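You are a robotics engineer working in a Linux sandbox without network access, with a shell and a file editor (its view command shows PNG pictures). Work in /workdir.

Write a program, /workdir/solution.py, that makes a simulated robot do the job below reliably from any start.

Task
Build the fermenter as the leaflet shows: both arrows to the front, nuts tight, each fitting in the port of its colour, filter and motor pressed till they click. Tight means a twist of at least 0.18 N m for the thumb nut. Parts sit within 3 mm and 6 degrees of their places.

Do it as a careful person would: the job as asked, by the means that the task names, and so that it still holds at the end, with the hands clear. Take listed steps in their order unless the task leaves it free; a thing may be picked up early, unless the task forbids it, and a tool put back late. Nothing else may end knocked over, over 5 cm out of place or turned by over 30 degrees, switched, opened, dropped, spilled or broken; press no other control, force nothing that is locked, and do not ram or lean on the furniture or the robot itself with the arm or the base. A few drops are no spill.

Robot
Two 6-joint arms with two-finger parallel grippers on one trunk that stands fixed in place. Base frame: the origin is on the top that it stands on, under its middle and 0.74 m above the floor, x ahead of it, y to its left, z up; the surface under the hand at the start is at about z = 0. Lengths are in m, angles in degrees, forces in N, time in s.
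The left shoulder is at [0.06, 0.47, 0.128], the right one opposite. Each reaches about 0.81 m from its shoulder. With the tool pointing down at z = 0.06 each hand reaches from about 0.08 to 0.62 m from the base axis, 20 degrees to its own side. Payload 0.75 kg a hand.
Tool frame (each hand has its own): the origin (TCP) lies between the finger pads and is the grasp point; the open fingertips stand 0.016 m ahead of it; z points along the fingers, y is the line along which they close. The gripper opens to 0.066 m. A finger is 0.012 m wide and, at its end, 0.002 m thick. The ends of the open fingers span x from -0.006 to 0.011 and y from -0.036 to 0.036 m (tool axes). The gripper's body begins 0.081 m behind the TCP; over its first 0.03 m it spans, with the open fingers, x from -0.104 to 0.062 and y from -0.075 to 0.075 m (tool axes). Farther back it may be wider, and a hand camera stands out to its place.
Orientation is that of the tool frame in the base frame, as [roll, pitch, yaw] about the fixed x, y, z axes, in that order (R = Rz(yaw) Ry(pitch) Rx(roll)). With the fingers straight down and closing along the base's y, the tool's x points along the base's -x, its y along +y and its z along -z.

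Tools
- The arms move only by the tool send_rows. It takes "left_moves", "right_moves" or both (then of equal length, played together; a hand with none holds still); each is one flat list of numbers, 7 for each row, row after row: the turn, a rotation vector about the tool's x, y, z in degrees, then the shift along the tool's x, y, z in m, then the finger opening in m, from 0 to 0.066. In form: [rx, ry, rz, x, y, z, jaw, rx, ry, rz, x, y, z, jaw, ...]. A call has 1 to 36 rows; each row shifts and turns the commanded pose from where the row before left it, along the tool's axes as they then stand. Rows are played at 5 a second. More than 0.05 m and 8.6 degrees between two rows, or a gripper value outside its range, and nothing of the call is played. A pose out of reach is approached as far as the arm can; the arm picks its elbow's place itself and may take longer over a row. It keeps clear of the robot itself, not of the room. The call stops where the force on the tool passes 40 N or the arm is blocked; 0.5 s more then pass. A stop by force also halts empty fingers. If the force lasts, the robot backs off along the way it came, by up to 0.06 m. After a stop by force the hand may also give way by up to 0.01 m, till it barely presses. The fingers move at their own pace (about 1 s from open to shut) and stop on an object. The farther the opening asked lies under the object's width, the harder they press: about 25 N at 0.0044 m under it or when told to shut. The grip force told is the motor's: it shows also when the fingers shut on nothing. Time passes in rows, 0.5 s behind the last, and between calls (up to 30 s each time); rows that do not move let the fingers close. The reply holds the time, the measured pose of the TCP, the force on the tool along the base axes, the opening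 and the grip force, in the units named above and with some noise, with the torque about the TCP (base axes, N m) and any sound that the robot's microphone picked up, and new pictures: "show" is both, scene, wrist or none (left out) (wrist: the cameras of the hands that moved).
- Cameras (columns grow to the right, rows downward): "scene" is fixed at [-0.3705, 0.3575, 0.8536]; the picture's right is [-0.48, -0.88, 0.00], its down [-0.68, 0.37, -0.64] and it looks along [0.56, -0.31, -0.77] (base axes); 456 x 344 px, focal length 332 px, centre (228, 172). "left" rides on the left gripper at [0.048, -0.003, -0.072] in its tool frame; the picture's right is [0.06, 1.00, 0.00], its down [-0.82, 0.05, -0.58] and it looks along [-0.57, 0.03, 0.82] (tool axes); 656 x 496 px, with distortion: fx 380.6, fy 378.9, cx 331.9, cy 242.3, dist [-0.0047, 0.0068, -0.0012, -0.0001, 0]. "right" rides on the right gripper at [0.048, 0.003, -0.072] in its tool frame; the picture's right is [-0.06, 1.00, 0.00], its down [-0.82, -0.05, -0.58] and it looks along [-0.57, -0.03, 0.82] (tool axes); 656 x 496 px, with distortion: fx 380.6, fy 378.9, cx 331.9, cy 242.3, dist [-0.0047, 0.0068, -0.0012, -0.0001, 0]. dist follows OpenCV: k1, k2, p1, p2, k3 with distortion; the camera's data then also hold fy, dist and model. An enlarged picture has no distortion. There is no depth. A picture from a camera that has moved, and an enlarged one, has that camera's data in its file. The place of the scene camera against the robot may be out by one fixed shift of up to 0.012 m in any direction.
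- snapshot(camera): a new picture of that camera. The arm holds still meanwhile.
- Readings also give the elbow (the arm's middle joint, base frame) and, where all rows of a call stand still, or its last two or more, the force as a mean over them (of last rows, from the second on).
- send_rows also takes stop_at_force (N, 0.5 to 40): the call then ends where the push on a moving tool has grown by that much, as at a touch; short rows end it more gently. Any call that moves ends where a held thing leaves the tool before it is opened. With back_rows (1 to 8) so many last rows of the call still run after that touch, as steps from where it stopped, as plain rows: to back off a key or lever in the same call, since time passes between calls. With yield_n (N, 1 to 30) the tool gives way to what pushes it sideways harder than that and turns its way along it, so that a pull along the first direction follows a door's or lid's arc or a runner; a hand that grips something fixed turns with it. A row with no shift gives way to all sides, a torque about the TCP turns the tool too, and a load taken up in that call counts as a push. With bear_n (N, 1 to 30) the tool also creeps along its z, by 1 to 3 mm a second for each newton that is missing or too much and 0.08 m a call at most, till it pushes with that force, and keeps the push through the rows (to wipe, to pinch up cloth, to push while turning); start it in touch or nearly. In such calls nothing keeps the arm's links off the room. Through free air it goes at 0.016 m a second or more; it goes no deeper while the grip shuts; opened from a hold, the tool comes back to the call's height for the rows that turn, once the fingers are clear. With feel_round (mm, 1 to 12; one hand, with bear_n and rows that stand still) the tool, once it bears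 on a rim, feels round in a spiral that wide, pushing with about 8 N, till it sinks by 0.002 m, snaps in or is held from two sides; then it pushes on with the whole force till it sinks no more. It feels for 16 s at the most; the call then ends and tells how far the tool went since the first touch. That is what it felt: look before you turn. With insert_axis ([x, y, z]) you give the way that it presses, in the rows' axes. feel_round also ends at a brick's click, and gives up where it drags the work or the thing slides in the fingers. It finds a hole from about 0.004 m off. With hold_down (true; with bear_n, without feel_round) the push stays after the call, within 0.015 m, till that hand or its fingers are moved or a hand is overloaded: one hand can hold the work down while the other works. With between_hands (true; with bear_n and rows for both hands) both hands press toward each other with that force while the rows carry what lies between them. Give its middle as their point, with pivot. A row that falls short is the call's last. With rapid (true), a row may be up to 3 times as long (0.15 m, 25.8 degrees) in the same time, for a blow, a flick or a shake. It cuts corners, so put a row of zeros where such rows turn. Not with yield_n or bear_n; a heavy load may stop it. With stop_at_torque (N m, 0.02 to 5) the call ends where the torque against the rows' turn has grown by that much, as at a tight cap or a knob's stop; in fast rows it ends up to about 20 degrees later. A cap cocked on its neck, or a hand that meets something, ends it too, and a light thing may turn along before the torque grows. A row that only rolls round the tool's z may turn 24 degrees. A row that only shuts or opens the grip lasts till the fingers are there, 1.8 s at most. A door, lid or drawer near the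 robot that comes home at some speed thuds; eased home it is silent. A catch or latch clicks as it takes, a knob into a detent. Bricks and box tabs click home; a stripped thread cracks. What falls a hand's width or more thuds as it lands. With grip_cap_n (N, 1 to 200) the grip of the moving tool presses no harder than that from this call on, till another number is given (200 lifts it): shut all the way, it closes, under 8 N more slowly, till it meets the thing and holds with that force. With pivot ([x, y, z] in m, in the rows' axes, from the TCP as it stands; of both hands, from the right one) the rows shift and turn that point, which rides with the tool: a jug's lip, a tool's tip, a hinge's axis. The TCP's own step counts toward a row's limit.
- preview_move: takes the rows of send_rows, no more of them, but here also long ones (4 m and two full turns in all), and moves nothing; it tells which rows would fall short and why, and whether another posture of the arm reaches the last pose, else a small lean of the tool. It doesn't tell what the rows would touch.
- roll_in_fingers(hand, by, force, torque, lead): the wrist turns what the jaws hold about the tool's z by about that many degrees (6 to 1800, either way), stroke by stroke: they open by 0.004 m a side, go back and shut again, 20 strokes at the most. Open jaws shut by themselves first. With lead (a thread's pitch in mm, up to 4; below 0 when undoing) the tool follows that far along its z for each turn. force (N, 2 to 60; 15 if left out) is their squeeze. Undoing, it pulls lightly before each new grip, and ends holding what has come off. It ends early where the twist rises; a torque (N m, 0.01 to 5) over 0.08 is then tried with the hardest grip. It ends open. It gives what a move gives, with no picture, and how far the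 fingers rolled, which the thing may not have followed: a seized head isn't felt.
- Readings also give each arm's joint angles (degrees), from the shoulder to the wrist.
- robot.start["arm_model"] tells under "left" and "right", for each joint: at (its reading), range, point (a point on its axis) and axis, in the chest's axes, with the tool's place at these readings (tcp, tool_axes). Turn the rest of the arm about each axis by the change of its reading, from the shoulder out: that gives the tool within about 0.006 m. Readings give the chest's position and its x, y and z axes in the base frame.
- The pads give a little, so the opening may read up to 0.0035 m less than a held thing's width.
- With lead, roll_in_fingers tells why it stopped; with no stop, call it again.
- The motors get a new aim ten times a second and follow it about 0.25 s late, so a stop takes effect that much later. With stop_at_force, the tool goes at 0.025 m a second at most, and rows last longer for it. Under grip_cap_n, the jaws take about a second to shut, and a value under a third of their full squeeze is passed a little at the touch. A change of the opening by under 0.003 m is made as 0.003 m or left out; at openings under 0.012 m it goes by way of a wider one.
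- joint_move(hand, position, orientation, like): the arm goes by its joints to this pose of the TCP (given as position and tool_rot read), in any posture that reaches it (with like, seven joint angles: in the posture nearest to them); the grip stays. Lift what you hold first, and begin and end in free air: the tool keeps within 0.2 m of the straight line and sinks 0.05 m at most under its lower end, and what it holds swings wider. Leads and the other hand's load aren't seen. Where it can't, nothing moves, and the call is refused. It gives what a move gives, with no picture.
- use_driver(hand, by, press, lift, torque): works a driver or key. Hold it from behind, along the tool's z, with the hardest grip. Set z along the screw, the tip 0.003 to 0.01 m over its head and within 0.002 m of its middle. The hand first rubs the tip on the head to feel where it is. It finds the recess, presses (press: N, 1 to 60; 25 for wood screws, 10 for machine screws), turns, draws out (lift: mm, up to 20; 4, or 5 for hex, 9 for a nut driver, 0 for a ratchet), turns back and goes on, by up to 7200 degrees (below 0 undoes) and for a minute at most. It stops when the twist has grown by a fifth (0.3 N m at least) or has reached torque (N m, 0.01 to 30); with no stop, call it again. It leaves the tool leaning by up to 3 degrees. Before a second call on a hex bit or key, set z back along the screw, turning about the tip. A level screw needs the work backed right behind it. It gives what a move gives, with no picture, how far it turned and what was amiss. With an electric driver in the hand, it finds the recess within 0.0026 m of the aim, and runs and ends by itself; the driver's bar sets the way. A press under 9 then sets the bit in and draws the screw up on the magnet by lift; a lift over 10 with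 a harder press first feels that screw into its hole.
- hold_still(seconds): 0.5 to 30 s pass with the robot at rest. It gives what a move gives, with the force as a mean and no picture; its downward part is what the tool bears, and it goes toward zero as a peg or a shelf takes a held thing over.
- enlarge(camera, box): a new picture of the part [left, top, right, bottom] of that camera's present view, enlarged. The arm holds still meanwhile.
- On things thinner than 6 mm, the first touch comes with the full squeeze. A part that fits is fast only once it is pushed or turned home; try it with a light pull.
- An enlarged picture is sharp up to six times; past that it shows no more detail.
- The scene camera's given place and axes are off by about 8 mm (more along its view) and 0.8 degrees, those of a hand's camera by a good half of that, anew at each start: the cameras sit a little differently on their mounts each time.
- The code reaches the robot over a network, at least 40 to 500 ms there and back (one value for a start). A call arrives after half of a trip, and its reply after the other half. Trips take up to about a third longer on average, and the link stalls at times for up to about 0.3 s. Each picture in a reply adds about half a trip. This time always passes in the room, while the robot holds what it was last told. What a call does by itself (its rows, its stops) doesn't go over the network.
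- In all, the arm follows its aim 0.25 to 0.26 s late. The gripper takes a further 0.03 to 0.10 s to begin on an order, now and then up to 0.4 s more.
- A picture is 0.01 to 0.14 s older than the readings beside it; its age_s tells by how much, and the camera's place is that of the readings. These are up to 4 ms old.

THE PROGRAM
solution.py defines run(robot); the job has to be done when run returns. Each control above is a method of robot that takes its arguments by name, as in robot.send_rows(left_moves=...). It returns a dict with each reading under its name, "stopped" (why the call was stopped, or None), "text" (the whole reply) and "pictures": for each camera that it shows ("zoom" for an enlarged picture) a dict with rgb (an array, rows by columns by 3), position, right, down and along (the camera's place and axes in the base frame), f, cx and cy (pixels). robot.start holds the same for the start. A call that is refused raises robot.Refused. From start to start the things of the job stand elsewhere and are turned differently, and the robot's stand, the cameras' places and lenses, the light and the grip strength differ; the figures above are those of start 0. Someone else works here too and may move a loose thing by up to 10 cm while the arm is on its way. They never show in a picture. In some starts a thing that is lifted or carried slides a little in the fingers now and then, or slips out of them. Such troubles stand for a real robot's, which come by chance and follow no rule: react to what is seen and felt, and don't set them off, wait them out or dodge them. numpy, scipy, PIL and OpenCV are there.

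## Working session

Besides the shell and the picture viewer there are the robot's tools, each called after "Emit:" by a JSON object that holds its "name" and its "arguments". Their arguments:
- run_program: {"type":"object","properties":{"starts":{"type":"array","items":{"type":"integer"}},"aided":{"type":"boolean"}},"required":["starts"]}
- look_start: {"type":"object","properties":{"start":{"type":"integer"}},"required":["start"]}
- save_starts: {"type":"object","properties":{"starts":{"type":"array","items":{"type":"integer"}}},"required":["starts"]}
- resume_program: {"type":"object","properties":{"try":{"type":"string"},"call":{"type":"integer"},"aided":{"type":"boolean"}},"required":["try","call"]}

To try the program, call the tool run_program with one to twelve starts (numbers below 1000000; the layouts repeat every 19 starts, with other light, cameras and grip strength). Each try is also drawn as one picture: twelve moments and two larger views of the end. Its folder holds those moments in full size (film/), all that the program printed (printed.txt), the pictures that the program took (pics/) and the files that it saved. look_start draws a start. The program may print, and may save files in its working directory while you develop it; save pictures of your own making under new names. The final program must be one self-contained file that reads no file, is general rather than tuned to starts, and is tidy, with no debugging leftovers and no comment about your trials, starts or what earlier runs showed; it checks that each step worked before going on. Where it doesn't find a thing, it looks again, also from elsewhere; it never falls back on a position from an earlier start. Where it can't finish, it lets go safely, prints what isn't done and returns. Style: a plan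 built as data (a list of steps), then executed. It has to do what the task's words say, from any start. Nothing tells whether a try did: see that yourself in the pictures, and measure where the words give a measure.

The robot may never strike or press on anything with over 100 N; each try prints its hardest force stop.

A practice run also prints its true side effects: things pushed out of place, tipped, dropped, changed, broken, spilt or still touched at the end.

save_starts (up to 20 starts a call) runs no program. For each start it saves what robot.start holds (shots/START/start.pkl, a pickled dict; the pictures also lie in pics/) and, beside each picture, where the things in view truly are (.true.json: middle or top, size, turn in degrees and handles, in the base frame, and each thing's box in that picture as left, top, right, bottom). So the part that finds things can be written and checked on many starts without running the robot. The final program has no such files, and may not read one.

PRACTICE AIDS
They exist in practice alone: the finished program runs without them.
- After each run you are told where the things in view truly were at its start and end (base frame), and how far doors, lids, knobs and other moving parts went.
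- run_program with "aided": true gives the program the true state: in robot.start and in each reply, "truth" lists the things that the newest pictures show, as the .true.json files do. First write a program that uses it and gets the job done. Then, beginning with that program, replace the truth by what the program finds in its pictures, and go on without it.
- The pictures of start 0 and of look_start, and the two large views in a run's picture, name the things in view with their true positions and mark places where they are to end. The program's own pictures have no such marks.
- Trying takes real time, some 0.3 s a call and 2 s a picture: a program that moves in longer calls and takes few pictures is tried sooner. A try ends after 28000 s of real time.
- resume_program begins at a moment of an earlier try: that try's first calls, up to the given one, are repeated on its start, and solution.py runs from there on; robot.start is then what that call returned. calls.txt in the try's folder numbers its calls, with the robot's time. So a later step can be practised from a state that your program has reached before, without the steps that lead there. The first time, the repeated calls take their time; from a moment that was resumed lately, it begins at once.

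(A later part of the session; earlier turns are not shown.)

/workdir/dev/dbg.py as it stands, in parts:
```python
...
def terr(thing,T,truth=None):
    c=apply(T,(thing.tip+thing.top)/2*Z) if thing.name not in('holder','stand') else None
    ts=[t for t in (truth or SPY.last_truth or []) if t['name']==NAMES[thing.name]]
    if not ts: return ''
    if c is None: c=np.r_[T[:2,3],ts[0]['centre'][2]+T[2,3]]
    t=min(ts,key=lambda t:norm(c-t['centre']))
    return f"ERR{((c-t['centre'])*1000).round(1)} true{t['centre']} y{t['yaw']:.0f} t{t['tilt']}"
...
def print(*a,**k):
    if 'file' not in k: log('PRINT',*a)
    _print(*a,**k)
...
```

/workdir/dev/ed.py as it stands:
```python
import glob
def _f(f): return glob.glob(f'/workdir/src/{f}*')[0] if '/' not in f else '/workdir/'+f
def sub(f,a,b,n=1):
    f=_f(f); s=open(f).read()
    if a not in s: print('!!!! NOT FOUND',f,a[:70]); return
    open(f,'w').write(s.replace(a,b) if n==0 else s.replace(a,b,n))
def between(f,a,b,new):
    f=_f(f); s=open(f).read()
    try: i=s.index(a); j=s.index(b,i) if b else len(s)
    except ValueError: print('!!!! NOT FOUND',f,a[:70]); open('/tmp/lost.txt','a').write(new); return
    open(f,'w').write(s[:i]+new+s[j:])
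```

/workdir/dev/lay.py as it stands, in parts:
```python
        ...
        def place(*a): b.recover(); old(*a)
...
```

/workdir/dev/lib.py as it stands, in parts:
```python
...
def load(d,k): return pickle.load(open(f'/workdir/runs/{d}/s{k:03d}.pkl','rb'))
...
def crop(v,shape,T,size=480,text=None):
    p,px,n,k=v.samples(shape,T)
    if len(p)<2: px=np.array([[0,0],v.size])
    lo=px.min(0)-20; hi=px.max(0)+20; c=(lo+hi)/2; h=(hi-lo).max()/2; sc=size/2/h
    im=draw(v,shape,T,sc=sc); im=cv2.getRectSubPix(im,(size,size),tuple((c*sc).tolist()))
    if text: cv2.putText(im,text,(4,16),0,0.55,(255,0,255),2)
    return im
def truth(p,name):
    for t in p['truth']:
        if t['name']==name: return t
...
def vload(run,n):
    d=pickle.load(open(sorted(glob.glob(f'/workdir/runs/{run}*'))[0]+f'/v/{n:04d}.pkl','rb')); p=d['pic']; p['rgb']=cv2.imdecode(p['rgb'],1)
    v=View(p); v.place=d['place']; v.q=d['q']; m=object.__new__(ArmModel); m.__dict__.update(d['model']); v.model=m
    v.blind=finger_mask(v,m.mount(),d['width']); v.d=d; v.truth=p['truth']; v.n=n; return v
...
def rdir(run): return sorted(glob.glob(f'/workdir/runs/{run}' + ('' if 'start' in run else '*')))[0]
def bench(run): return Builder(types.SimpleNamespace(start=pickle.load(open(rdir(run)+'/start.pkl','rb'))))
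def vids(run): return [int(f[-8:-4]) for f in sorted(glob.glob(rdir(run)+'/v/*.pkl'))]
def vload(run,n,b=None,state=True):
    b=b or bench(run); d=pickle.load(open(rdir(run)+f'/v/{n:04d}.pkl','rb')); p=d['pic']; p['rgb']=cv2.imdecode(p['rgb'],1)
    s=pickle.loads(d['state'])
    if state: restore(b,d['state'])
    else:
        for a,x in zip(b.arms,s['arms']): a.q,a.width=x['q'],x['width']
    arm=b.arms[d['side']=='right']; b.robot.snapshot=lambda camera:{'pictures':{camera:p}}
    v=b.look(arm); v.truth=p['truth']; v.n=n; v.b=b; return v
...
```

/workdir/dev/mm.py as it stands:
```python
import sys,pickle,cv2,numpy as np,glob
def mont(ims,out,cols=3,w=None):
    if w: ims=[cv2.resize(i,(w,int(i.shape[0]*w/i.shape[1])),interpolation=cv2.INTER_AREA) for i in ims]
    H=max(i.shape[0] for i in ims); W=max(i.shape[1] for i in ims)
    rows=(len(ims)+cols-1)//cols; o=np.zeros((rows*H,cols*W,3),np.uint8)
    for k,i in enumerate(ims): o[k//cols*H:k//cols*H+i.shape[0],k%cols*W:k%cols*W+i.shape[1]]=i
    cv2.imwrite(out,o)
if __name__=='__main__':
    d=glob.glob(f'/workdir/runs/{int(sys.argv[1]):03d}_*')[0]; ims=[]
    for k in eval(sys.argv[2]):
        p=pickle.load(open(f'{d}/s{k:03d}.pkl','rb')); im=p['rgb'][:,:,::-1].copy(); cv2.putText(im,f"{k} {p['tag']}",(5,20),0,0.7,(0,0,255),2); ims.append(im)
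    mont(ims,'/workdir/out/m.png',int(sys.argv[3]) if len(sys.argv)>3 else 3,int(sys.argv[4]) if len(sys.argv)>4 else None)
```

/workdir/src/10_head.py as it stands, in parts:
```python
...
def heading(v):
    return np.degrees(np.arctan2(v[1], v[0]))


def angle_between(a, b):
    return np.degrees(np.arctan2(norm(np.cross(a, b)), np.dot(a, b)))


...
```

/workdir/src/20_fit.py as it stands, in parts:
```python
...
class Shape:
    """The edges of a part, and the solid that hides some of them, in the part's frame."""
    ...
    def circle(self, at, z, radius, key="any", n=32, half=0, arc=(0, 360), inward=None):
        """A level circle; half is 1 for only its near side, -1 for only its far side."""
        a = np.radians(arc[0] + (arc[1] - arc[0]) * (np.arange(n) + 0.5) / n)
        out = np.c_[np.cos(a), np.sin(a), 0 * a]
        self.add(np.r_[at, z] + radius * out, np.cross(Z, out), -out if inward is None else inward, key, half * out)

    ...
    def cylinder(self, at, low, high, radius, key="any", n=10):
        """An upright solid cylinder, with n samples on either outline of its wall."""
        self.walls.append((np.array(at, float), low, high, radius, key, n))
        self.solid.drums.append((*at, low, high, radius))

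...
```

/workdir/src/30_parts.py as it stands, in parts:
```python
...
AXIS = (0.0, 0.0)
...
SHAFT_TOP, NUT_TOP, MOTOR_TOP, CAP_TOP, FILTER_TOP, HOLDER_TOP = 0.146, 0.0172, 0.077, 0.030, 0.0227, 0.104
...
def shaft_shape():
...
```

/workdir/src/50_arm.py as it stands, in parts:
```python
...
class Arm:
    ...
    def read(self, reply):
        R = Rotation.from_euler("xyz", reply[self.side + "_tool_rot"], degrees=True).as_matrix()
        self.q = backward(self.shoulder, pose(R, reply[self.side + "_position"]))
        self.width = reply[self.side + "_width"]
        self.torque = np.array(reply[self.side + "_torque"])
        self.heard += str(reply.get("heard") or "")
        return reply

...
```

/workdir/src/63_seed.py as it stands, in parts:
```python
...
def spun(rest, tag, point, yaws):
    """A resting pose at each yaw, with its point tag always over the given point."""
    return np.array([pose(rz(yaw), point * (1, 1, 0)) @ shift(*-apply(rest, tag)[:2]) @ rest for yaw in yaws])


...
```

Emit:
{"name": "run_program", "arguments": {"starts": [1,3,5,8,11,15,17,12], "aided": true}}

```text
start 1: the program ran to its end; ended at 225 s after 97 calls; force stops 0; side effects: none; picture: runs/059_start1/film.png
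truly, at the start (base frame, m): stirrer shaft middle [0.278, 0.176, 0.073], turned -12.0 degrees; head plate middle [0.06, 0.198, 0.017], turned 100.0 degrees; acidity probe middle [0.247, -0.389, 0.082], turned -84.0 degrees; oxygen probe middle [0.241, -0.335, 0.082], turned -84.0 degrees; temperature probe middle [0.186, -0.341, 0.084], turned -84.0 degrees; air pipe middle [0.18, -0.286, 0.079], turned -84.0 degrees; condenser middle [0.235, -0.28, 0.131], turned -84.0 degrees; thumb nut middle [0.15, 0.347, 0.009], turned -88.0 degrees; thumb nut middle [0.18, 0.295, 0.009], turned 129.0 degrees; air filter middle [0.192, -0.395, 0.122], turned 96.0 degrees; stirrer motor middle [0.035, -0.254, 0.018], turned 71.0 degrees; reagent jar cap middle [0.548, 0.56, 0.098], turned -75.0 degrees; probe holder middle [0.213, -0.338, 0.057], turned -84.0 degrees; reagent jar middle [0.548, 0.56, 0.052], turned -75.0 degrees; glass slide carton middle [0.548, -0.63, 0.014], turned -83.0 degrees; leaflet middle [0.491, 0.164, 0.133], turned -85.0 degrees
truly, at the end (base frame, m): stirrer shaft middle [0.338, 0.225, 0.024], turned -153.0 degrees; head plate middle [0.06, 0.198, 0.017], turned 100.0 degrees; acidity probe middle [0.247, -0.389, 0.082], turned -84.0 degrees; oxygen probe middle [0.241, -0.335, 0.082], turned -84.0 degrees; temperature probe middle [0.186, -0.341, 0.084], turned -84.0 degrees; air pipe middle [0.18, -0.286, 0.079], turned -84.0 degrees; condenser middle [0.235, -0.28, 0.131], turned -84.0 degrees; thumb nut middle [0.15, 0.347, 0.009], turned -88.0 degrees; thumb nut middle [0.18, 0.295, 0.009], turned 129.0 degrees; air filter middle [0.192, -0.395, 0.122], turned 96.0 degrees; stirrer motor middle [0.035, -0.254, 0.018], turned 71.0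 degrees; leaflet middle [0.491, 0.164, 0.133], turned -85.0 degrees; probe holder middle [0.213, -0.338, 0.057], turned -84.0 degrees; fermenter stand middle [0.168, -0.05, 0.079], turned -90.0 degrees

start 3: the program ran to its end; ended at 236 s after 96 calls; force stops 0; side effects: none; picture: runs/059_start3/film.png
truly, at the start (base frame, m): stirrer shaft middle [0.319, 0.0, 0.073], turned 88.0 degrees; head plate middle [0.035, 0.268, 0.017], turned 136.0 degrees; acidity probe middle [0.257, -0.327, 0.082], turned -89.0 degrees; oxygen probe middle [0.256, -0.272, 0.082], turned -89.0 degrees; temperature probe middle [0.2, -0.273, 0.084], turned -89.0 degrees; air pipe middle [0.199, -0.218, 0.079], turned -89.0 degrees; condenser middle [0.255, -0.217, 0.131], turned -89.0 degrees; thumb nut middle [0.279, 0.19, 0.009], turned 96.0 degrees; thumb nut middle [0.234, 0.25, 0.009], turned 66.0 degrees; air filter middle [0.201, -0.328, 0.122], turned 91.0 degrees; stirrer motor middle [0.095, -0.195, 0.018], turned 20.0 degrees; probe holder middle [0.228, -0.273, 0.057], turned -89.0 degrees; reagent jar cap middle [0.548, 0.56, 0.098], turned -75.0 degrees; reagent jar middle [0.548, 0.56, 0.052], turned -75.0 degrees; leaflet middle [0.502, 0.177, 0.133], turned -88.0 degrees; fermenter stand middle [0.168, -0.05, 0.079], turned -90.0 degrees
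truly, at the end (base frame, m): stirrer shaft middle [0.339, -0.175, 0.025], turned 54.0 degrees; head plate middle [0.035, 0.268, 0.017], turned 136.0 degrees; acidity probe middle [0.257, -0.327, 0.082], turned -89.0 degrees; oxygen probe middle [0.256, -0.272, 0.082], turned -89.0 degrees; temperature probe middle [0.2, -0.273, 0.084], turned -89.0 degrees; air pipe middle [0.199, -0.218, 0.079], turned -89.0 degrees; condenser middle [0.255, -0.217, 0.131], turned -89.0 degrees; thumb nut middle [0.279, 0.19, 0.009], turned 96.0 degrees; thumb nut middle [0.234, 0.25, 0.009], turned 66.0 degrees; air filter middle [0.201, -0.328, 0.122], turned 91.0 degrees; stirrer motor middle [0.095, -0.195, 0.018], turned 20.0 degrees; probe holder middle [0.228, -0.273, 0.057], turned -89.0 degrees; fermenter stand middle [0.168, -0.05, 0.079], turned -90.0 degrees; leaflet middle [0.502, 0.177, 0.133], turned -88.0 degrees; reagent jar cap middle [0.548, 0.56, 0.098], turned -75.0 degrees; reagent jar middle [0.548, 0.56, 0.052], turned -75.0 degrees

start 5: the program ran to its end; ended at 335 s after 114 calls; force stops 0; side effects: none; picture: runs/059_start5/film.png
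truly, at the start (base frame, m): stirrer shaft middle [0.19, 0.284, 0.073], turned -65.0 degrees; head plate middle [0.018, 0.277, 0.017], turned -114.0 degrees; acidity probe middle [0.332, -0.281, 0.082], turned -72.0 degrees; oxygen probe middle [0.314, -0.229, 0.082], turned -72.0 degrees; temperature probe middle [0.261, -0.247, 0.084], turned -72.0 degrees; air pipe middle [0.244, -0.195, 0.079], turned -72.0 degrees; condenser middle [0.297, -0.177, 0.131], turned -72.0 degrees; thumb nut middle [0.184, 0.4, 0.009], turned 147.0 degrees; thumb nut middle [0.24, 0.378, 0.009], turned 77.0 degrees; air filter middle [0.279, -0.299, 0.122], turned 108.0 degrees; stirrer motor middle [0.096, -0.184, 0.018], turned 106.0 degrees; probe holder middle [0.288, -0.238, 0.057], turned -72.0 degrees; fermenter stand middle [0.168, 0.05, 0.079], turned -90.0 degrees; leaflet middle [0.452, 0.331, 0.133], turned -76.0 degrees
truly, at the end (base frame, m): stirrer shaft middle [0.182, 0.255, 0.025], turned -144.0 degrees; head plate middle [0.018, 0.277, 0.017], turned -114.0 degrees; acidity probe middle [0.332, -0.281, 0.082], turned -72.0 degrees; oxygen probe middle [0.314, -0.229, 0.082], turned -72.0 degrees; temperature probe middle [0.261, -0.247, 0.084], turned -72.0 degrees; air pipe middle [0.244, -0.195, 0.079], turned -72.0 degrees; condenser middle [0.297, -0.177, 0.131], turned -72.0 degrees; thumb nut middle [0.184, 0.4, 0.009], turned 147.0 degrees; thumb nut middle [0.24, 0.378, 0.009], turned 77.0 degrees; air filter middle [0.279, -0.299, 0.122], turned 108.0 degrees; stirrer motor middle [0.096, -0.184, 0.018], turned 106.0 degrees; fermenter stand middle [0.168, 0.05, 0.079], turned -90.0 degrees; leaflet middle [0.452, 0.331, 0.133], turned -76.0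 degrees; probe holder middle [0.288, -0.238, 0.057], turned -72.0 degrees; glass slide carton middle [0.548, -0.53, 0.014], turned -83.0 degrees

start 8: the program ran to its end; ended at 216 s after 95 calls; force stops 0; side effects: none; picture: runs/059_start8/film.png
truly, at the start (base frame, m): stirrer shaft middle [0.178, 0.243, 0.073], turned 91.0 degrees; head plate middle [0.017, 0.275, 0.017], turned 98.0 degrees; acidity probe middle [0.281, -0.235, 0.082], turned -73.0 degrees; temperature probe middle [0.211, -0.199, 0.084], turned -73.0 degrees; air pipe middle [0.194, -0.147, 0.079], turned -73.0 degrees; condenser middle [0.248, -0.13, 0.131], turned -73.0 degrees; thumb nut middle [0.257, 0.323, 0.009], turned 74.0 degrees; thumb nut middle [0.212, 0.407, 0.009], turned -64.0 degrees; air filter middle [0.227, -0.252, 0.122], turned 107.0 degrees; stirrer motor middle [0.078, -0.283, 0.018], turned -113.0 degrees; probe holder middle [0.237, -0.191, 0.057], turned -73.0 degrees; fermenter stand middle [0.168, 0.05, 0.079], turned -90.0 degrees; leaflet middle [0.405, 0.369, 0.133], turned -88.0 degrees; glass slide carton middle [0.548, -0.53, 0.014], turned -83.0 degrees
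truly, at the end (base frame, m): stirrer shaft middle [0.228, 0.313, 0.025], turned 131.0 degrees; head plate middle [0.017, 0.275, 0.017], turned 98.0 degrees; acidity probe middle [0.281, -0.235, 0.082], turned -73.0 degrees; temperature probe middle [0.211, -0.199, 0.084], turned -73.0 degrees; air pipe middle [0.194, -0.147, 0.079], turned -73.0 degrees; condenser middle [0.248, -0.13, 0.131], turned -73.0 degrees; thumb nut middle [0.257, 0.323, 0.009], turned 74.0 degrees; thumb nut middle [0.212, 0.407, 0.009], turned -64.0 degrees; air filter middle [0.227, -0.252, 0.122], turned 107.0 degrees; stirrer motor middle [0.078, -0.283, 0.018], turned -113.0 degrees; leaflet middle [0.424, 0.365, 0.133], turned -90.0 degrees; fermenter stand middle [0.168, 0.05, 0.079], turned -90.0 degrees; probe holder middle [0.237, -0.191, 0.057], turned -73.0 degrees; glass slide carton middle [0.548, -0.53, 0.014], turned -83.0 degrees

start 11: the program ran to its end; ended at 245 s after 97 calls; force stops 0; side effects: none; picture: runs/059_start11/film.png
truly, at the start (base frame, m): stirrer shaft middle [0.285, 0.144, 0.073], turned -175.0 degrees; head plate middle [0.039, 0.256, 0.017], turned -74.0 degrees; oxygen probe middle [0.317, -0.286, 0.082], turned -119.0 degrees; temperature probe middle [0.268, -0.259, 0.084], turned -119.0 degrees; air pipe middle [0.295, -0.211, 0.079], turned -119.0 degrees; condenser middle [0.344, -0.238, 0.131], turned -119.0 degrees; thumb nut middle [0.162, 0.218, 0.009], turned 85.0 degrees; thumb nut middle [0.332, 0.275, 0.009], turned 95.0 degrees; air filter middle [0.241, -0.307, 0.122], turned 61.0 degrees; stirrer motor middle [0.05, -0.288, 0.018], turned -84.0 degrees; probe holder middle [0.293, -0.272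, 0.057], turned -119.0 degrees; reagent jar cap middle [0.548, 0.56, 0.098], turned -75.0 degrees; reagent jar middle [0.548, 0.56, 0.052], turned -75.0 degrees; leaflet middle [0.504, 0.219, 0.133], turned -85.0 degrees; fermenter stand middle [0.168, -0.05, 0.079], turned -90.0 degrees; glass slide carton middle [0.548, -0.63, 0.014], turned -83.0 degrees
truly, at the end (base frame, m): stirrer shaft middle [0.299, 0.18, 0.025], turned -4.0 degrees; head plate middle [0.039, 0.256, 0.017], turned -74.0 degrees; acidity probe middle [0.29, -0.334, 0.082], turned -119.0 degrees; oxygen probe middle [0.317, -0.286, 0.082], turned -119.0 degrees; temperature probe middle [0.268, -0.259, 0.084], turned -119.0 degrees; air pipe middle [0.295, -0.211, 0.079], turned -119.0 degrees; condenser middle [0.344, -0.238, 0.131], turned -119.0 degrees; thumb nut middle [0.162, 0.218, 0.009], turned 85.0 degrees; thumb nut middle [0.332, 0.275, 0.009], turned 95.0 degrees; air filter middle [0.241, -0.307, 0.122], turned 61.0 degrees; stirrer motor middle [0.05, -0.288, 0.018], turned -84.0 degrees; leaflet middle [0.504, 0.219, 0.133], turned -85.0 degrees; fermenter stand middle [0.168, -0.05, 0.079], turned -90.0 degrees; probe holder middle [0.293, -0.272, 0.057], turned -119.0 degrees

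start 15: the program ran to its end; ended at 320 s after 119 calls; force stops 0; side effects: none; picture: runs/059_start15/film.png
truly, at the start (base frame, m): stirrer shaft middle [0.283, 0.203, 0.073], turned -88.0 degrees; head plate middle [0.111, 0.234, 0.017], turned 1.0 degrees; acidity probe middle [0.262, -0.325, 0.082], turned -74.0 degrees; oxygen probe middle [0.246, -0.272, 0.082], turned -74.0 degrees; temperature probe middle [0.193, -0.287, 0.084], turned -74.0 degrees; air pipe middle [0.177, -0.235, 0.079], turned -74.0 degrees; condenser middle [0.231, -0.219, 0.131], turned -74.0 degrees; thumb nut middle [0.326, 0.373, 0.009], turned 102.0 degrees; air filter middle [0.208, -0.34, 0.122], turned 106.0 degrees; stirrer motor middle [0.018, -0.292, 0.018], turned 89.0 degrees; probe holder middle [0.219, -0.28, 0.057], turned -74.0 degrees; fermenter stand middle [0.168, 0.0, 0.079], turned -90.0 degrees; leaflet middle [0.487, 0.298, 0.133], turned -85.0 degrees
truly, at the end (base frame, m): stirrer shaft middle [0.218, 0.215, 0.025], turned -49.0 degrees; head plate middle [0.111, 0.234, 0.017], turned 1.0 degrees; acidity probe middle [0.262, -0.325, 0.082], turned -74.0 degrees; oxygen probe middle [0.246, -0.272, 0.082], turned -74.0 degrees; temperature probe middle [0.193, -0.287, 0.084], turned -74.0 degrees; air pipe middle [0.177, -0.235, 0.079], turned -74.0 degrees; condenser middle [0.231, -0.219, 0.131], turned -74.0 degrees; thumb nut middle [0.185, 0.359, 0.009], turned 72.0 degrees; thumb nut middle [0.326, 0.373, 0.009], turned 102.0 degrees; air filter middle [0.208, -0.34, 0.122], turned 106.0 degrees; stirrer motor middle [0.018, -0.292, 0.018], turned 89.0 degrees; fermenter stand middle [0.168, 0.0, 0.079],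 turned -90.0 degrees; leaflet middle [0.49, 0.299, 0.133], turned -85.0 degrees; probe holder middle [0.219, -0.28, 0.057], turned -74.0 degrees; glass slide carton middle [0.548, -0.58, 0.014], turned -83.0 degrees
setup shaft: the shaft slipped from the fingers

start 17: the program ran to its end; ended at 256 s after 106 calls; force stops 0; side effects: none; picture: runs/059_start17/film.png
truly, at the start (base frame, m): stirrer shaft middle [0.229, 0.133, 0.073], turned -84.0 degrees; head plate middle [0.025, 0.225, 0.017], turned -136.0 degrees; acidity probe middle [0.372, -0.278, 0.082], turned -81.0 degrees; oxygen probe middle [0.363, -0.224, 0.082], turned -81.0 degrees; temperature probe middle [0.308, -0.233, 0.084], turned -81.0 degrees; air pipe middle [0.299, -0.179, 0.079], turned -81.0 degrees; condenser middle [0.354, -0.17, 0.131], turned -81.0 degrees; thumb nut middle [0.179, 0.275, 0.009], turned 91.0 degrees; thumb nut middle [0.261, 0.239, 0.009], turned 140.0 degrees; air filter middle [0.317, -0.287, 0.122], turned 99.0 degrees; stirrer motor middle [0.033, -0.251, 0.018], turned 29.0 degrees; probe holder middle [0.335, -0.229, 0.057], turned -81.0 degrees; fermenter stand middle [0.168, -0.05, 0.079], turned -90.0 degrees; leaflet middle [0.473, 0.201, 0.133], turned -85.0 degrees
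truly, at the end (base frame, m): stirrer shaft middle [0.209, 0.141, 0.025], turned 63.0 degrees; head plate middle [0.025, 0.225, 0.017], turned -136.0 degrees; acidity probe middle [0.372, -0.278, 0.082], turned -81.0 degrees; oxygen probe middle [0.363, -0.224, 0.082], turned -81.0 degrees; temperature probe middle [0.308, -0.233, 0.084], turned -81.0 degrees; air pipe middle [0.299, -0.179, 0.079], turned -81.0 degrees; condenser middle [0.354, -0.17, 0.131], turned -81.0 degrees; thumb nut middle [0.179, 0.275, 0.009], turned 91.0 degrees; thumb nut middle [0.261, 0.239, 0.009], turned 140.0 degrees; air filter middle [0.317, -0.287, 0.122], turned 99.0 degrees; stirrer motor middle [0.033, -0.251, 0.018], turned 29.0 degrees; leaflet middle [0.473, 0.201, 0.133], turned -85.0 degrees; fermenter stand middle [0.168, -0.05, 0.079], turned -90.0 degrees; probe holder middle [0.335, -0.229, 0.057], turned -81.0 degrees

start 12: the program ran to its end; ended at 225 s after 100 calls; force stops 0; side effects: none; picture: runs/059_start12/film.png
truly, at the start (base frame, m): stirrer shaft middle [0.196, 0.166, 0.073], turned -47.0 degrees; head plate middle [0.037, 0.25, 0.017], turned -99.0 degrees; acidity probe middle [0.353, -0.384, 0.082], turned -83.0 degrees; oxygen probe middle [0.346, -0.33, 0.082], turned -83.0 degrees; temperature probe middle [0.29, -0.337, 0.084], turned -83.0 degrees; air pipe middle [0.284, -0.282, 0.079], turned -83.0 degrees; condenser middle [0.339, -0.275, 0.131], turned -83.0 degrees; thumb nut middle [0.151, 0.304, 0.009], turned -18.0 degrees; thumb nut middle [0.201, 0.284, 0.009], turned -112.0 degrees; air filter middle [0.297, -0.391, 0.122], turned 97.0 degrees; stirrer motor middle [0.055, -0.258, 0.018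], turned -122.0 degrees; probe holder middle [0.318, -0.333, 0.057], turned -83.0 degrees; reagent jar cap middle [0.548, 0.56, 0.098], turned -75.0 degrees; reagent jar middle [0.548, 0.56, 0.052], turned -75.0 degrees; glass slide carton middle [0.548, -0.63, 0.014], turned -83.0 degrees
truly, at the end (base frame, m): stirrer shaft middle [0.208, 0.212, 0.025], turned -3.0 degrees; head plate middle [0.037, 0.25, 0.017], turned -99.0 degrees; acidity probe middle [0.353, -0.384, 0.082], turned -83.0 degrees; oxygen probe middle [0.346, -0.33, 0.082], turned -83.0 degrees; temperature probe middle [0.29, -0.337, 0.084], turned -83.0 degrees; air pipe middle [0.284, -0.282, 0.079], turned -83.0 degrees; condenser middle [0.339, -0.275, 0.131], turned -83.0 degrees; thumb nut middle [0.151, 0.304, 0.009], turned -18.0 degrees; thumb nut middle [0.201, 0.284, 0.009], turned -112.0 degrees; air filter middle [0.297, -0.391, 0.122], turned 97.0 degrees; stirrer motor middle [0.055, -0.258, 0.018], turned -122.0 degrees; leaflet middle [0.438, 0.093, 0.133], turned -77.0 degrees; probe holder middle [0.318, -0.333, 0.057], turned -83.0 degrees; fermenter stand middle [0.168, -0.05, 0.079], turned -90.0 degrees
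```

```bash
cd /workdir && for s in 1 3 5 8 11 12 15 17; do echo == $s; sed -n '/STEP setup/,$p' runs/059_start$s/log.txt | grep -E "hand|PRINT|!!|way" | cut -c1-125; done; python - <<'EOF'
exec(open('/workdir/dev/lib.py').read())
for s in (8,12,15):
    run=f'059_start{s}'; last=None
    for n in vids(run):
        d=pickle.load(open(rdir(run)+f'/v/{n:04d}.pkl','rb')); t=truth(d['pic'],'leaflet')
        if t and t['centre']!=last: print(s,n,t['centre']); last=t['centre']
EOF
```

```text
== 1
37  way shaft p[172.7 -48.9  36.3] ax[ 0. -0.] yaw-89.9 s left tilt -20 1.7s
48   hand l shaft 40/54 [ 0.   0.2 -0.  -0.5 -0.4 -1.5] ax [-0.1 -0.2] ERR[ 4.5  2.3 -0.2] true[0.351, 0.079, 0.074] y143 t1 
50   hand l shaft 41/54 [-0.1 -0.2  0.   0.2  0.3 -0.2] ax [-6.2 22.7] ERR[4.5 1.9 0.5] true[0.342, 0.115, 0.094] y145 t24 be
52   hand l shaft 45/55 [ 0.  -0.3 -0.   0.  -0.  -0.3] ax [-10.5  41.3] ERR[3.9 1.2 0.1] true[0.333, 0.151, 0.093] y153 t48 
54   hand l shaft 42/62 [-0.  -5.9  0.  -0.3 -0.5  0.8] ax [-13.2  50.7] ERR[ 4.2  1.3 -1.1] true[0.327, 0.183, 0.072] y163 t
58 PRINT SET UP p[340.  139.5  44.6] ax[-13.4  53.2] yaw-75.9
58 PRINT RESUME AT 58
== 3
35  way shaft p[165.  -46.8  36.1] ax[0. 0.] yaw-89.7 s right tilt -10 1.8s
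46   hand r shaft 20/79 [ 0.1  0.2  0.1  2.3 -0.6  1.4] ax [-1.6 -2.5] ERR[ 1.1  5.5 -3.6] true[0.288, -0.059, 0.1] y-32 t6 b
48   hand r shaft 49/55 [-0.   9.8  0.2 -0.7  0.2 -2.7] ax [ 15.8 -27.3] ERR[-3.6  3.2  0.1] true[0.306, -0.094, 0.093] y-32 
50   hand r shaft 22/58 [-0.5 -3.9 -0.4 -0.9  0.6  0.4] ax [ 24.9 -39.3] ERR[-5.1  2.6 -0.3] true[0.31, -0.115, 0.084] y-16 t
52   hand r shaft 54/70 [-0.5 -9.7 -0.8 -0.4 -0.   0.3] ax [ 29.9 -45.8] ERR[-3.9  4.4 -0.7] true[0.327, -0.15, 0.067] y7 t72
56 PRINT SET UP p[ 310.2 -108.4   46.4] ax[ 28.6 -46.8] yaw121.5
56 PRINT RESUME AT 56
== 5
53  way shaft p[180.2  50.   36.3] ax[-0.  0.] yaw-89.9 s left tilt 0 1.4s
65   hand l shaft 77/92 [-0.2  0.4 -0.  -0.7  0.   0. ] ax [ 0.4 -0.2] ERR[12.3  0.3 -0.4] true[0.324, 0.241, 0.079] y-21 t0 
67   hand l shaft 83/91 [ 0.2 -0.1 -0.   0.4  0.2 -0.5] ax [-22.6   2.9] ERR[12.8  0.2  0.2] true[0.287, 0.245, 0.09] y-23 t2
69   hand l shaft 63/76 [ 0.   7.7 -0.   3.5  0.4 -0.1] ax [-36.6   4.5] ERR[10.6  0.8 -1.9] true[0.247, 0.249, 0.085] y-22 t
71   hand l shaft 72/83 [-0.1 -2.6  0.  -4.2  0.   0.1] ax [-52.1   6.3] ERR[13.1  0.8  0. ] true[0.218, 0.25, 0.07] y-42 t67
75 PRINT SET UP p[276.  248.2  45.9] ax[-54.5   6.3] yaw-6.6
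75 PRINT RESUME AT 75
== 8
35  way shaft p[166.1  51.6  36. ] ax[0. 0.] yaw-89.7 s left tilt 0 3.4s
47   hand l shaft 45/48 [-0.9  8.7  3.4 -1.  -0.3 -1.1] ax [5.4 6.6] ERR[-4.6  3.  -0.9] true[0.289, 0.449, 0.082] y-157 t8 b
49   hand l shaft 40/49 [ 0.5  0.2 -0.1  0.3  0.1 -0.1] ax [ -7.9 -11.9] ERR[-4.3  3.5 -0.2] true[0.269, 0.417, 0.089] y-158 
51   hand l shaft 55/72 [ 0.3  0.5 -0.  -0.2  0.3 -0.2] ax [-19.2 -30. ] ERR[-4.3  3.1  0.3] true[0.249, 0.387, 0.085] y-164 
53   hand l shaft 77/81 [-0.1 -2.6  0.  -0.1 -0.2 -0.5] ax [-28.9 -43.5] ERR[-4.1  3.5  0.3] true[0.234, 0.362, 0.071] y175 t
57 PRINT SET UP p[254.4 406.   45.8] ax[-29.7 -46.1] yaw57.3
57 PRINT RESUME AT 57
== 11
35  way shaft p[170.  -48.4  35.8] ax[0. 0.] yaw-89.8 s left tilt -20 1.8s
48   hand l shaft 29/61 [-0.9 -3.8 -0.8  3.4  1.1 15.8] ax [-2.1 -0.9] ERR[  3.2   5.3 -17.6] true[0.266, 0.026, 0.104] y-46 
50   hand l shaft 23/44 [ 0.1  9.2  1.3  0.3  0.8 -0.9] ax [ 6.7 29.9] ERR[ 0.5 -1.4 -8. ] true[0.28, 0.068, 0.098] y-35 t33 
52   hand l shaft 23/30 [-0.1 16.1 -1.3 -0.2 -0.3 -0.5] ax [13.5 49.2] ERR[-2.1 -6.8 -1.4] true[0.265, 0.096, 0.08] y-30 t57 
54   hand l shaft 27/35 [-0.1 -2.7  0.1 -0.6  0.3 -2.8] ax [12.9 55.6] ERR[-1.8 -3.8  1.9] true[0.288, 0.134, 0.081] y-18 t81
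58 PRINT SET UP p[277.1  87.5  46.1] ax[12.7 53.4] yaw-103.4
58 PRINT RESUME AT 58
== 12
37  way shaft p[164.9 -53.1  36.2] ax[-0.  0.] yaw-90.4 s left tilt -20 2.7s
51   hand l shaft 59/63 [-0.2  0.1  0.1 -0.9  0.6  1.6] ax [-0.6  0.1] ERR[-0.3 -4.6 -0.9] true[0.272, 0.333, 0.076] y-90 t1 
53   hand l shaft 57/63 [ 0.2 -0.  -0.1 -0.  -0.1  0.4] ax [-10.9 -20.4] ERR[-0.2 -4.5 -0.8] true[0.255, 0.302, 0.088] y-88 t
55   hand l shaft 62/68 [-0.3 -5.2  0.1  0.7  0.3 -0.5] ax [-19.1 -34.1] ERR[-0.8 -4.1 -1.5] true[0.239, 0.268, 0.085] y-79 t
57   hand l shaft 51/67 [ 0.   3.1 -0.2 -0.7 -0.3  0.3] ax [-26.4 -46.8] ERR[-1.  -2.9 -1.5] true[0.225, 0.241, 0.069] y-60 t
61 PRINT SET UP p[243.3 277.6  44.6] ax[-26.3 -48.1] yaw61.3
61 PRINT RESUME AT 61
== 15
37  way shaft p[172.    0.6  36.3] ax[0. 0.] yaw-89.9 s left tilt -10 3.0s
49   hand l shaft 28/32 [-0.1 22.3  0.9 -1.4 -0.5  1.1] ax [19.8  8. ] ERR[ 2.8  1.5 -1.7] true[0.376, 0.278, 0.085] y-13 t22
51   hand l shaft 31/33 [ 0.   1.3 -0.  -0.6 -0.1 -1.2] ax [-0.3 -0.1] ERR[2.5 1.4 0.4] true[0.343, 0.265, 0.085] y-11 t1 bef
53   hand l shaft 28/32 [-0.3  1.2  0.2  0.7  0.1  0.7] ax [-21.4  -9.3] ERR[ 3.7  1.7 -0.4] true[0.311, 0.251, 0.085] y-15 t
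54   !! left ['stopped in row 6 (left hand): the held thing left the tool; the commanded pose is now the measured one']
54 PRINT setup shaft: the shaft slipped from the fingers
58  way shaft p[172.    0.6  36.3] ax[0. 0.] yaw-89.9 s left tilt -10 1.3s
69   hand l shaft 68/76 [ 0.1 -0.4 -0.  -0.9 -0.2  0.5] ax [0.5 0.1] ERR[ 1.9  0.3 -0.2] true[0.353, 0.265, 0.079] y-130 t1 b
71   hand l shaft 76/78 [-0.  -0.3  0.   0.3  0.1 -0.8] ax [-20.8  -8.6] ERR[ 2.5  0.3 -0.9] true[0.321, 0.254, 0.091] y-128 
73   hand l shaft 80/97 [-0.  -8.7  0.  -1.6  0.5 -0.3] ax [-33.  -12.6] ERR[ 1.   0.5 -1.9] true[0.283, 0.235, 0.086] y-120 
75   hand l shaft 66/88 [ 0.1  4.  -0.   2.1 -0.1  0. ] ax [-49.1 -19. ] ERR[ 3.2  0.6 -0.6] true[0.257, 0.225, 0.071] y-101 
80 PRINT SET UP p[301.4 244.6  46.1] ax[-51.  -20.2] yaw21.6
80 PRINT RESUME AT 80
== 17
37  way shaft p[165.3 -54.9  36.1] ax[-0. -0.] yaw-90.7 s left tilt -20 2.8s
56   hand l shaft 67/68 [ 0.3 -4.3 -0.1 -1.4 -0.4  0.5] ax [4.4 1.4] ERR[ 0.5 -6.9  0.4] true[0.336, 0.192, 0.081] y-172 t5 b
58   hand l shaft 68/68 [-0.  -0.6  0.   0.3 -0.2 -0.2] ax [-17.   -6.9] ERR[ 0.1 -6.4  0.6] true[0.306, 0.181, 0.09] y-173 t
60   hand l shaft 81/83 [-0.3 -7.5 -0.5  0.4  0.3  0.2] ax [-31.6 -10.9] ERR[ 0.6 -5.9 -0.6] true[0.27, 0.164, 0.086] y-174 t
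62   hand l shaft 59/71 [ 0.1  4.9 -0.  -0.3  0.   0.1] ax [-48.7 -17.2] ERR[ 0.3 -5.5 -0.6] true[0.243, 0.154, 0.072] y169 t
67 PRINT SET UP p[287.6 167.   48.1] ax[-51.5 -18.9] yaw20.1
67 PRINT RESUME AT 67
8 3 [0.405, 0.369, 0.133]
8 47 [0.423, 0.365, 0.133]
8 49 [0.424, 0.365, 0.133]
12 3 [0.438, 0.093, 0.133]
15 3 [0.487, 0.298, 0.133]
15 49 [0.488, 0.298, 0.133]
15 58 [0.49, 0.299, 0.133]
```

```bash
cd /workdir && python - <<'EOF'
import glob
from PIL import Image
fs=[f for s in (1,3,5,8,11,12,15,17) for f in sorted(glob.glob(f'runs/059_start{s}/pics/*zoom*.png'))[:2]]
print(len(fs))
M=Image.new('RGB',(4*440,4*333))
for k,f in enumerate(fs): M.paste(Image.open(f).convert('RGB').resize((440,333)),(440*(k%4),333*(k//4)))
M.save('out/m.png')
EOF
```

```text
16
```

View /workdir/out/m.png

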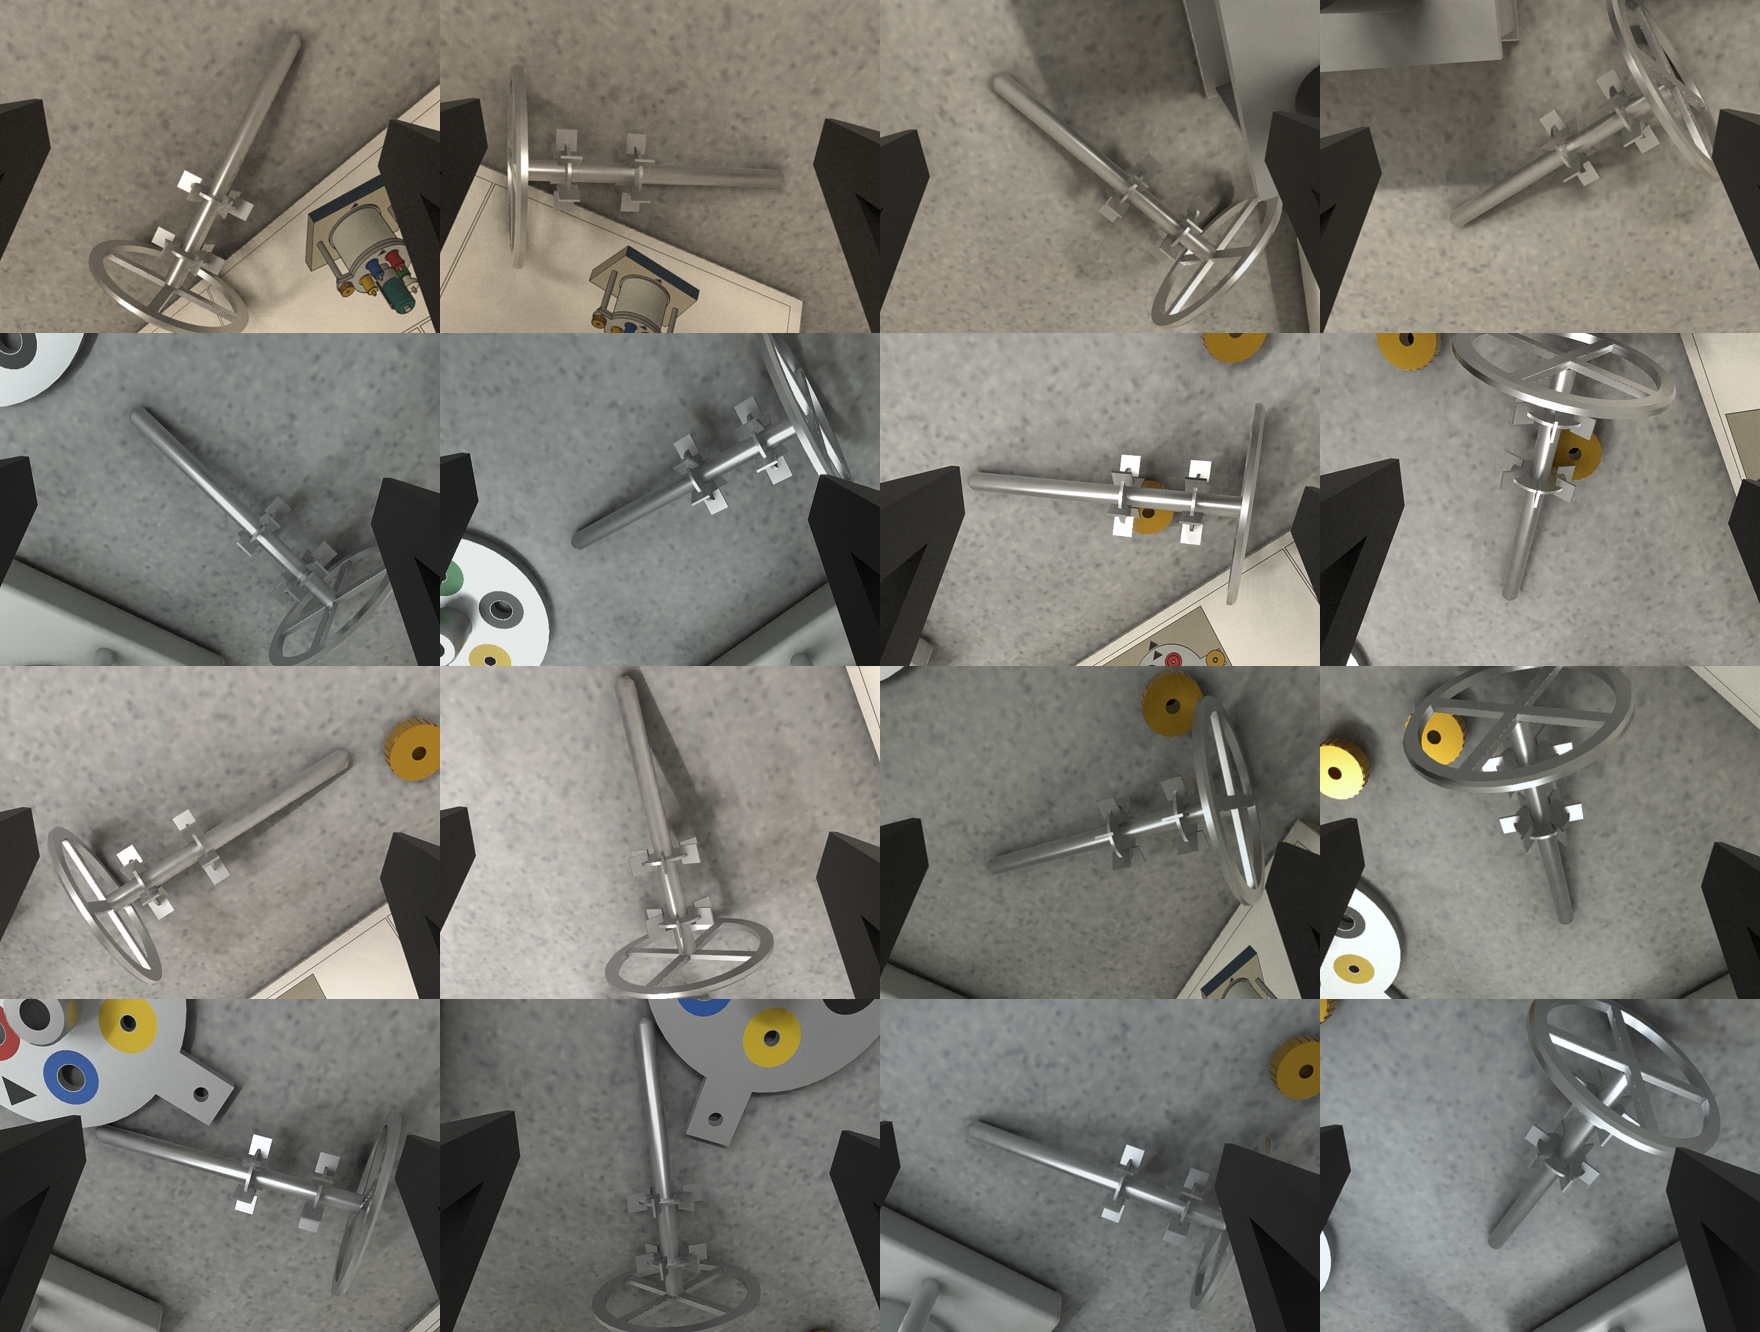

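```bash
cd /workdir && python - <<'EOF'
exec(open('/workdir/dev/ed.py').read())
between('30','def shaft_shape():','def nut_shape','''def shaft_shape():
    shape = Shape()
    for z in (0, 0.004):
        shape.circle(AXIS, z, 0.047, n=52)
        shape.circle(AXIS, z, 0.040, n=40)
    shape.solid.rings += [(z, 0.040, 0.047) for z in np.linspace(0.0002, 0.0038, 7)]
    for z in (0.028, 0.060):
        shape.cylinder(AXIS, z - 0.005, z + 0.005, 0.019, n=0)
    shape.cylinder(AXIS, 0.004, SHAFT_TOP - 0.005, 0.005, n=44)
    shape.circle(AXIS, SHAFT_TOP, 0.0025, n=10, half=-1)
    return shape


''')
EOF
cat > dev/l3.py <<'EOF'
"""close views of the lying shaft"""
exec(open('/workdir/dev/lib.py').read())
ims=[]; POSE={}
for s in (1,3,5,8,11,12,15,17):
    run=f'059_start{s}'; b=bench(run); sh=b.things['shaft']; best=None
    for k,n in enumerate(vids(run)[-6:]):
        v=vload(run,n,b); t=truth({'truth':v.truth},'stirrer shaft')
        poses=spun(sh.attitudes[1],0.073*Z,np.array(t['centre']),range(0,360,4))
        fit=b.fit(v,sh,poses,0.008,6,0.002,1); T=v.place@fit.T
        print(s,n,f'{fit.hits}/{fit.count} {fit.share:.2f}',terr(sh,T,v.truth),f'{heading(T[:,2]):.1f} {angle_between(T[:3,2],Z):.1f}',flush=True)
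        if k in(1,3): ims.append(crop(v,sh.shape,fit.T,450,f'{s} {n} {fit.share:.2f}'))
cv2.imwrite('/workdir/out/m.png',np.vstack([np.hstack(ims[i:i+4]) for i in range(0,len(ims),4)]))
EOF
python dev/l3.py
```

```text
1 88 102/181 0.56 ERR[ 3.8  0.8 -0.1] true[0.338, 0.225, 0.024] y-153 t106 112.0 106.4
1 89 118/163 0.72 ERR[3.7 0.9 0.1] true[0.338, 0.225, 0.024] y-153 t106 111.9 106.4
1 91 97/187 0.52 ERR[-1.9 -1.2  2.1] true[0.338, 0.225, 0.024] y-153 t106 112.3 106.6
1 92 110/179 0.61 ERR[3.6 0.8 1.3] true[0.338, 0.225, 0.024] y-153 t106 111.9 106.4
1 94 99/171 0.58 ERR[3.5 1.2 0.2] true[0.338, 0.225, 0.024] y-153 t106 112.0 106.4
1 97 105/172 0.61 ERR[4.2 1.3 0.4] true[0.338, 0.225, 0.024] y-153 t106 111.9 106.3
3 87 129/189 0.68 ERR[-2.9  3.1  0.5] true[0.339, -0.175, 0.025] y54 t107 -54.9 106.9
3 88 139/190 0.73 ERR[-2.8  4.  -0.2] true[0.339, -0.175, 0.025] y54 t107 -55.0 106.9
3 90 71/186 0.38 ERR[ 2.5 -0.3  1. ] true[0.339, -0.175, 0.025] y54 t107 -55.2 106.2
3 91 94/159 0.59 ERR[-2.7  3.7  0. ] true[0.339, -0.175, 0.025] y54 t107 -55.0 106.8
3 93 142/196 0.72 ERR[-3.7  4.5 -0.8] true[0.339, -0.175, 0.025] y54 t107 -55.1 106.9
3 96 67/192 0.35 ERR[-2.5  3.8 -0.6] true[0.339, -0.175, 0.025] y54 t107 -55.6 106.3
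5 105 101/174 0.58 ERR[10.   2.   1.8] true[0.182, 0.255, 0.025] y-144 t107 172.5 107.4
5 106 81/164 0.49 ERR[10.2  1.8  1.5] true[0.182, 0.255, 0.025] y-144 t107 172.5 107.2
5 108 88/167 0.53 ERR[11.4  4.3  0.5] true[0.182, 0.255, 0.025] y-144 t107 172.6 106.6
5 109 52/150 0.35 ERR[ 4.3 -5.1  0.8] true[0.182, 0.255, 0.025] y-144 t107 172.7 106.2
5 111 101/210 0.48 ERR[9.7 1.8 2.3] true[0.182, 0.255, 0.025] y-144 t107 172.0 106.8
5 114 109/195 0.56 ERR[11.  -1.1 -0.3] true[0.182, 0.255, 0.025] y-144 t107 172.8 106.7
8 87 165/220 0.75 ERR[-3.4  2.3  0.5] true[0.228, 0.313, 0.025] y131 t107 -128.8 107.0
8 88 169/229 0.74 ERR[-3.2  2.4  0.4] true[0.228, 0.313, 0.025] y131 t107 -128.8 107.2
8 90 122/189 0.65 ERR[-3.1  2.2 -0.9] true[0.228, 0.313, 0.025] y131 t107 -129.0 106.7
8 91 94/153 0.61 ERR[-3.1  2.1 -0.8] true[0.228, 0.313, 0.025] y131 t107 -129.0 106.7
8 93 107/209 0.51 ERR[-2.  -0.8  2.3] true[0.228, 0.313, 0.025] y131 t107 -127.8 106.5
8 95 140/193 0.73 ERR[-3.7  2.1 -0.3] true[0.228, 0.313, 0.025] y131 t107 -129.1 106.7
11 88 155/209 0.74 ERR[ 1.1  1.4 -1.3] true[0.299, 0.18, 0.025] y-4 t107 77.1 106.7
11 89 150/209 0.72 ERR[ 1.1  1.4 -1. ] true[0.299, 0.18, 0.025] y-4 t107 77.1 106.8
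11 91 132/200 0.66 ERR[ 0.3  0.7 -1.4] true[0.299, 0.18, 0.025] y-4 t107 77.1 106.9
11 92 141/192 0.73 ERR[ 0.5  0.9 -0.9] true[0.299, 0.18, 0.025] y-4 t107 77.1 106.9
11 94 124/193 0.64 ERR[0.5 2.3 0.1] true[0.299, 0.18, 0.025] y-4 t107 77.3 106.4
11 97 132/201 0.66 ERR[0.9 1.8 0. ] true[0.299, 0.18, 0.025] y-4 t107 77.2 106.8
12 91 71/194 0.37 ERR[-5.1 -0.3  0.8] true[0.208, 0.212, 0.025] y-3 t107 -120.0 106.5
12 92 68/196 0.35 ERR[-3.7 -1.7  1.1] true[0.208, 0.212, 0.025] y-3 t107 -120.3 107.1
12 94 122/192 0.64 ERR[-0.3 -3.4 -0.2] true[0.208, 0.212, 0.025] y-3 t107 -120.9 106.7
12 95 112/167 0.67 ERR[-0.4 -3.2 -0.7] true[0.208, 0.212, 0.025] y-3 t107 -121.0 106.9
12 97 82/199 0.41 ERR[-0.2 -0.5 -0.7] true[0.208, 0.212, 0.025] y-3 t107 -122.7 106.1
12 100 119/201 0.59 ERR[-0.6 -3.2  1. ] true[0.208, 0.212, 0.025] y-3 t107 -120.7 106.8
15 110 96/200 0.48 ERR[1.6 2.9 0.9] true[0.218, 0.215, 0.025] y-49 t107 -155.1 107.1
15 111 144/204 0.71 ERR[ 3.4  0.8 -1. ] true[0.218, 0.215, 0.025] y-49 t107 -154.8 106.8
15 113 94/191 0.49 ERR[ 1.9  2.1 -0.3] true[0.218, 0.215, 0.025] y-49 t107 -156.1 106.5
15 114 58/171 0.34 ERR[ 2.6  2.6 -0. ] true[0.218, 0.215, 0.025] y-49 t107 -155.9 106.8
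15 116 111/196 0.57 ERR[ 3.1  0.9 -0.6] true[0.218, 0.215, 0.025] y-49 t107 -154.9 106.7
15 119 81/173 0.47 ERR[ 3.3 -2.8  1.3] true[0.218, 0.215, 0.025] y-49 t107 -154.9 106.9
17 97 70/152 0.46 ERR[-2.7  0.6  1.6] true[0.209, 0.141, 0.025] y63 t107 -160.1 106.3
17 98 70/153 0.46 ERR[-1.2 -2.8  1.5] true[0.209, 0.141, 0.025] y63 t107 -160.8 107.2
17 100 105/185 0.57 ERR[-0.4 -5.3 -0.3] true[0.209, 0.141, 0.025] y63 t107 -160.5 106.9
17 101 102/171 0.60 ERR[-0.3 -5.   0.4] true[0.209, 0.141, 0.025] y63 t107 -160.5 106.8
17 103 88/209 0.42 ERR[-2.3  1.   0.7] true[0.209, 0.141, 0.025] y63 t107 -159.8 107.4
17 106 105/194 0.54 ERR[-0.5 -4.6  0.2] true[0.209, 0.141, 0.025] y63 t107 -160.5 106.8
```

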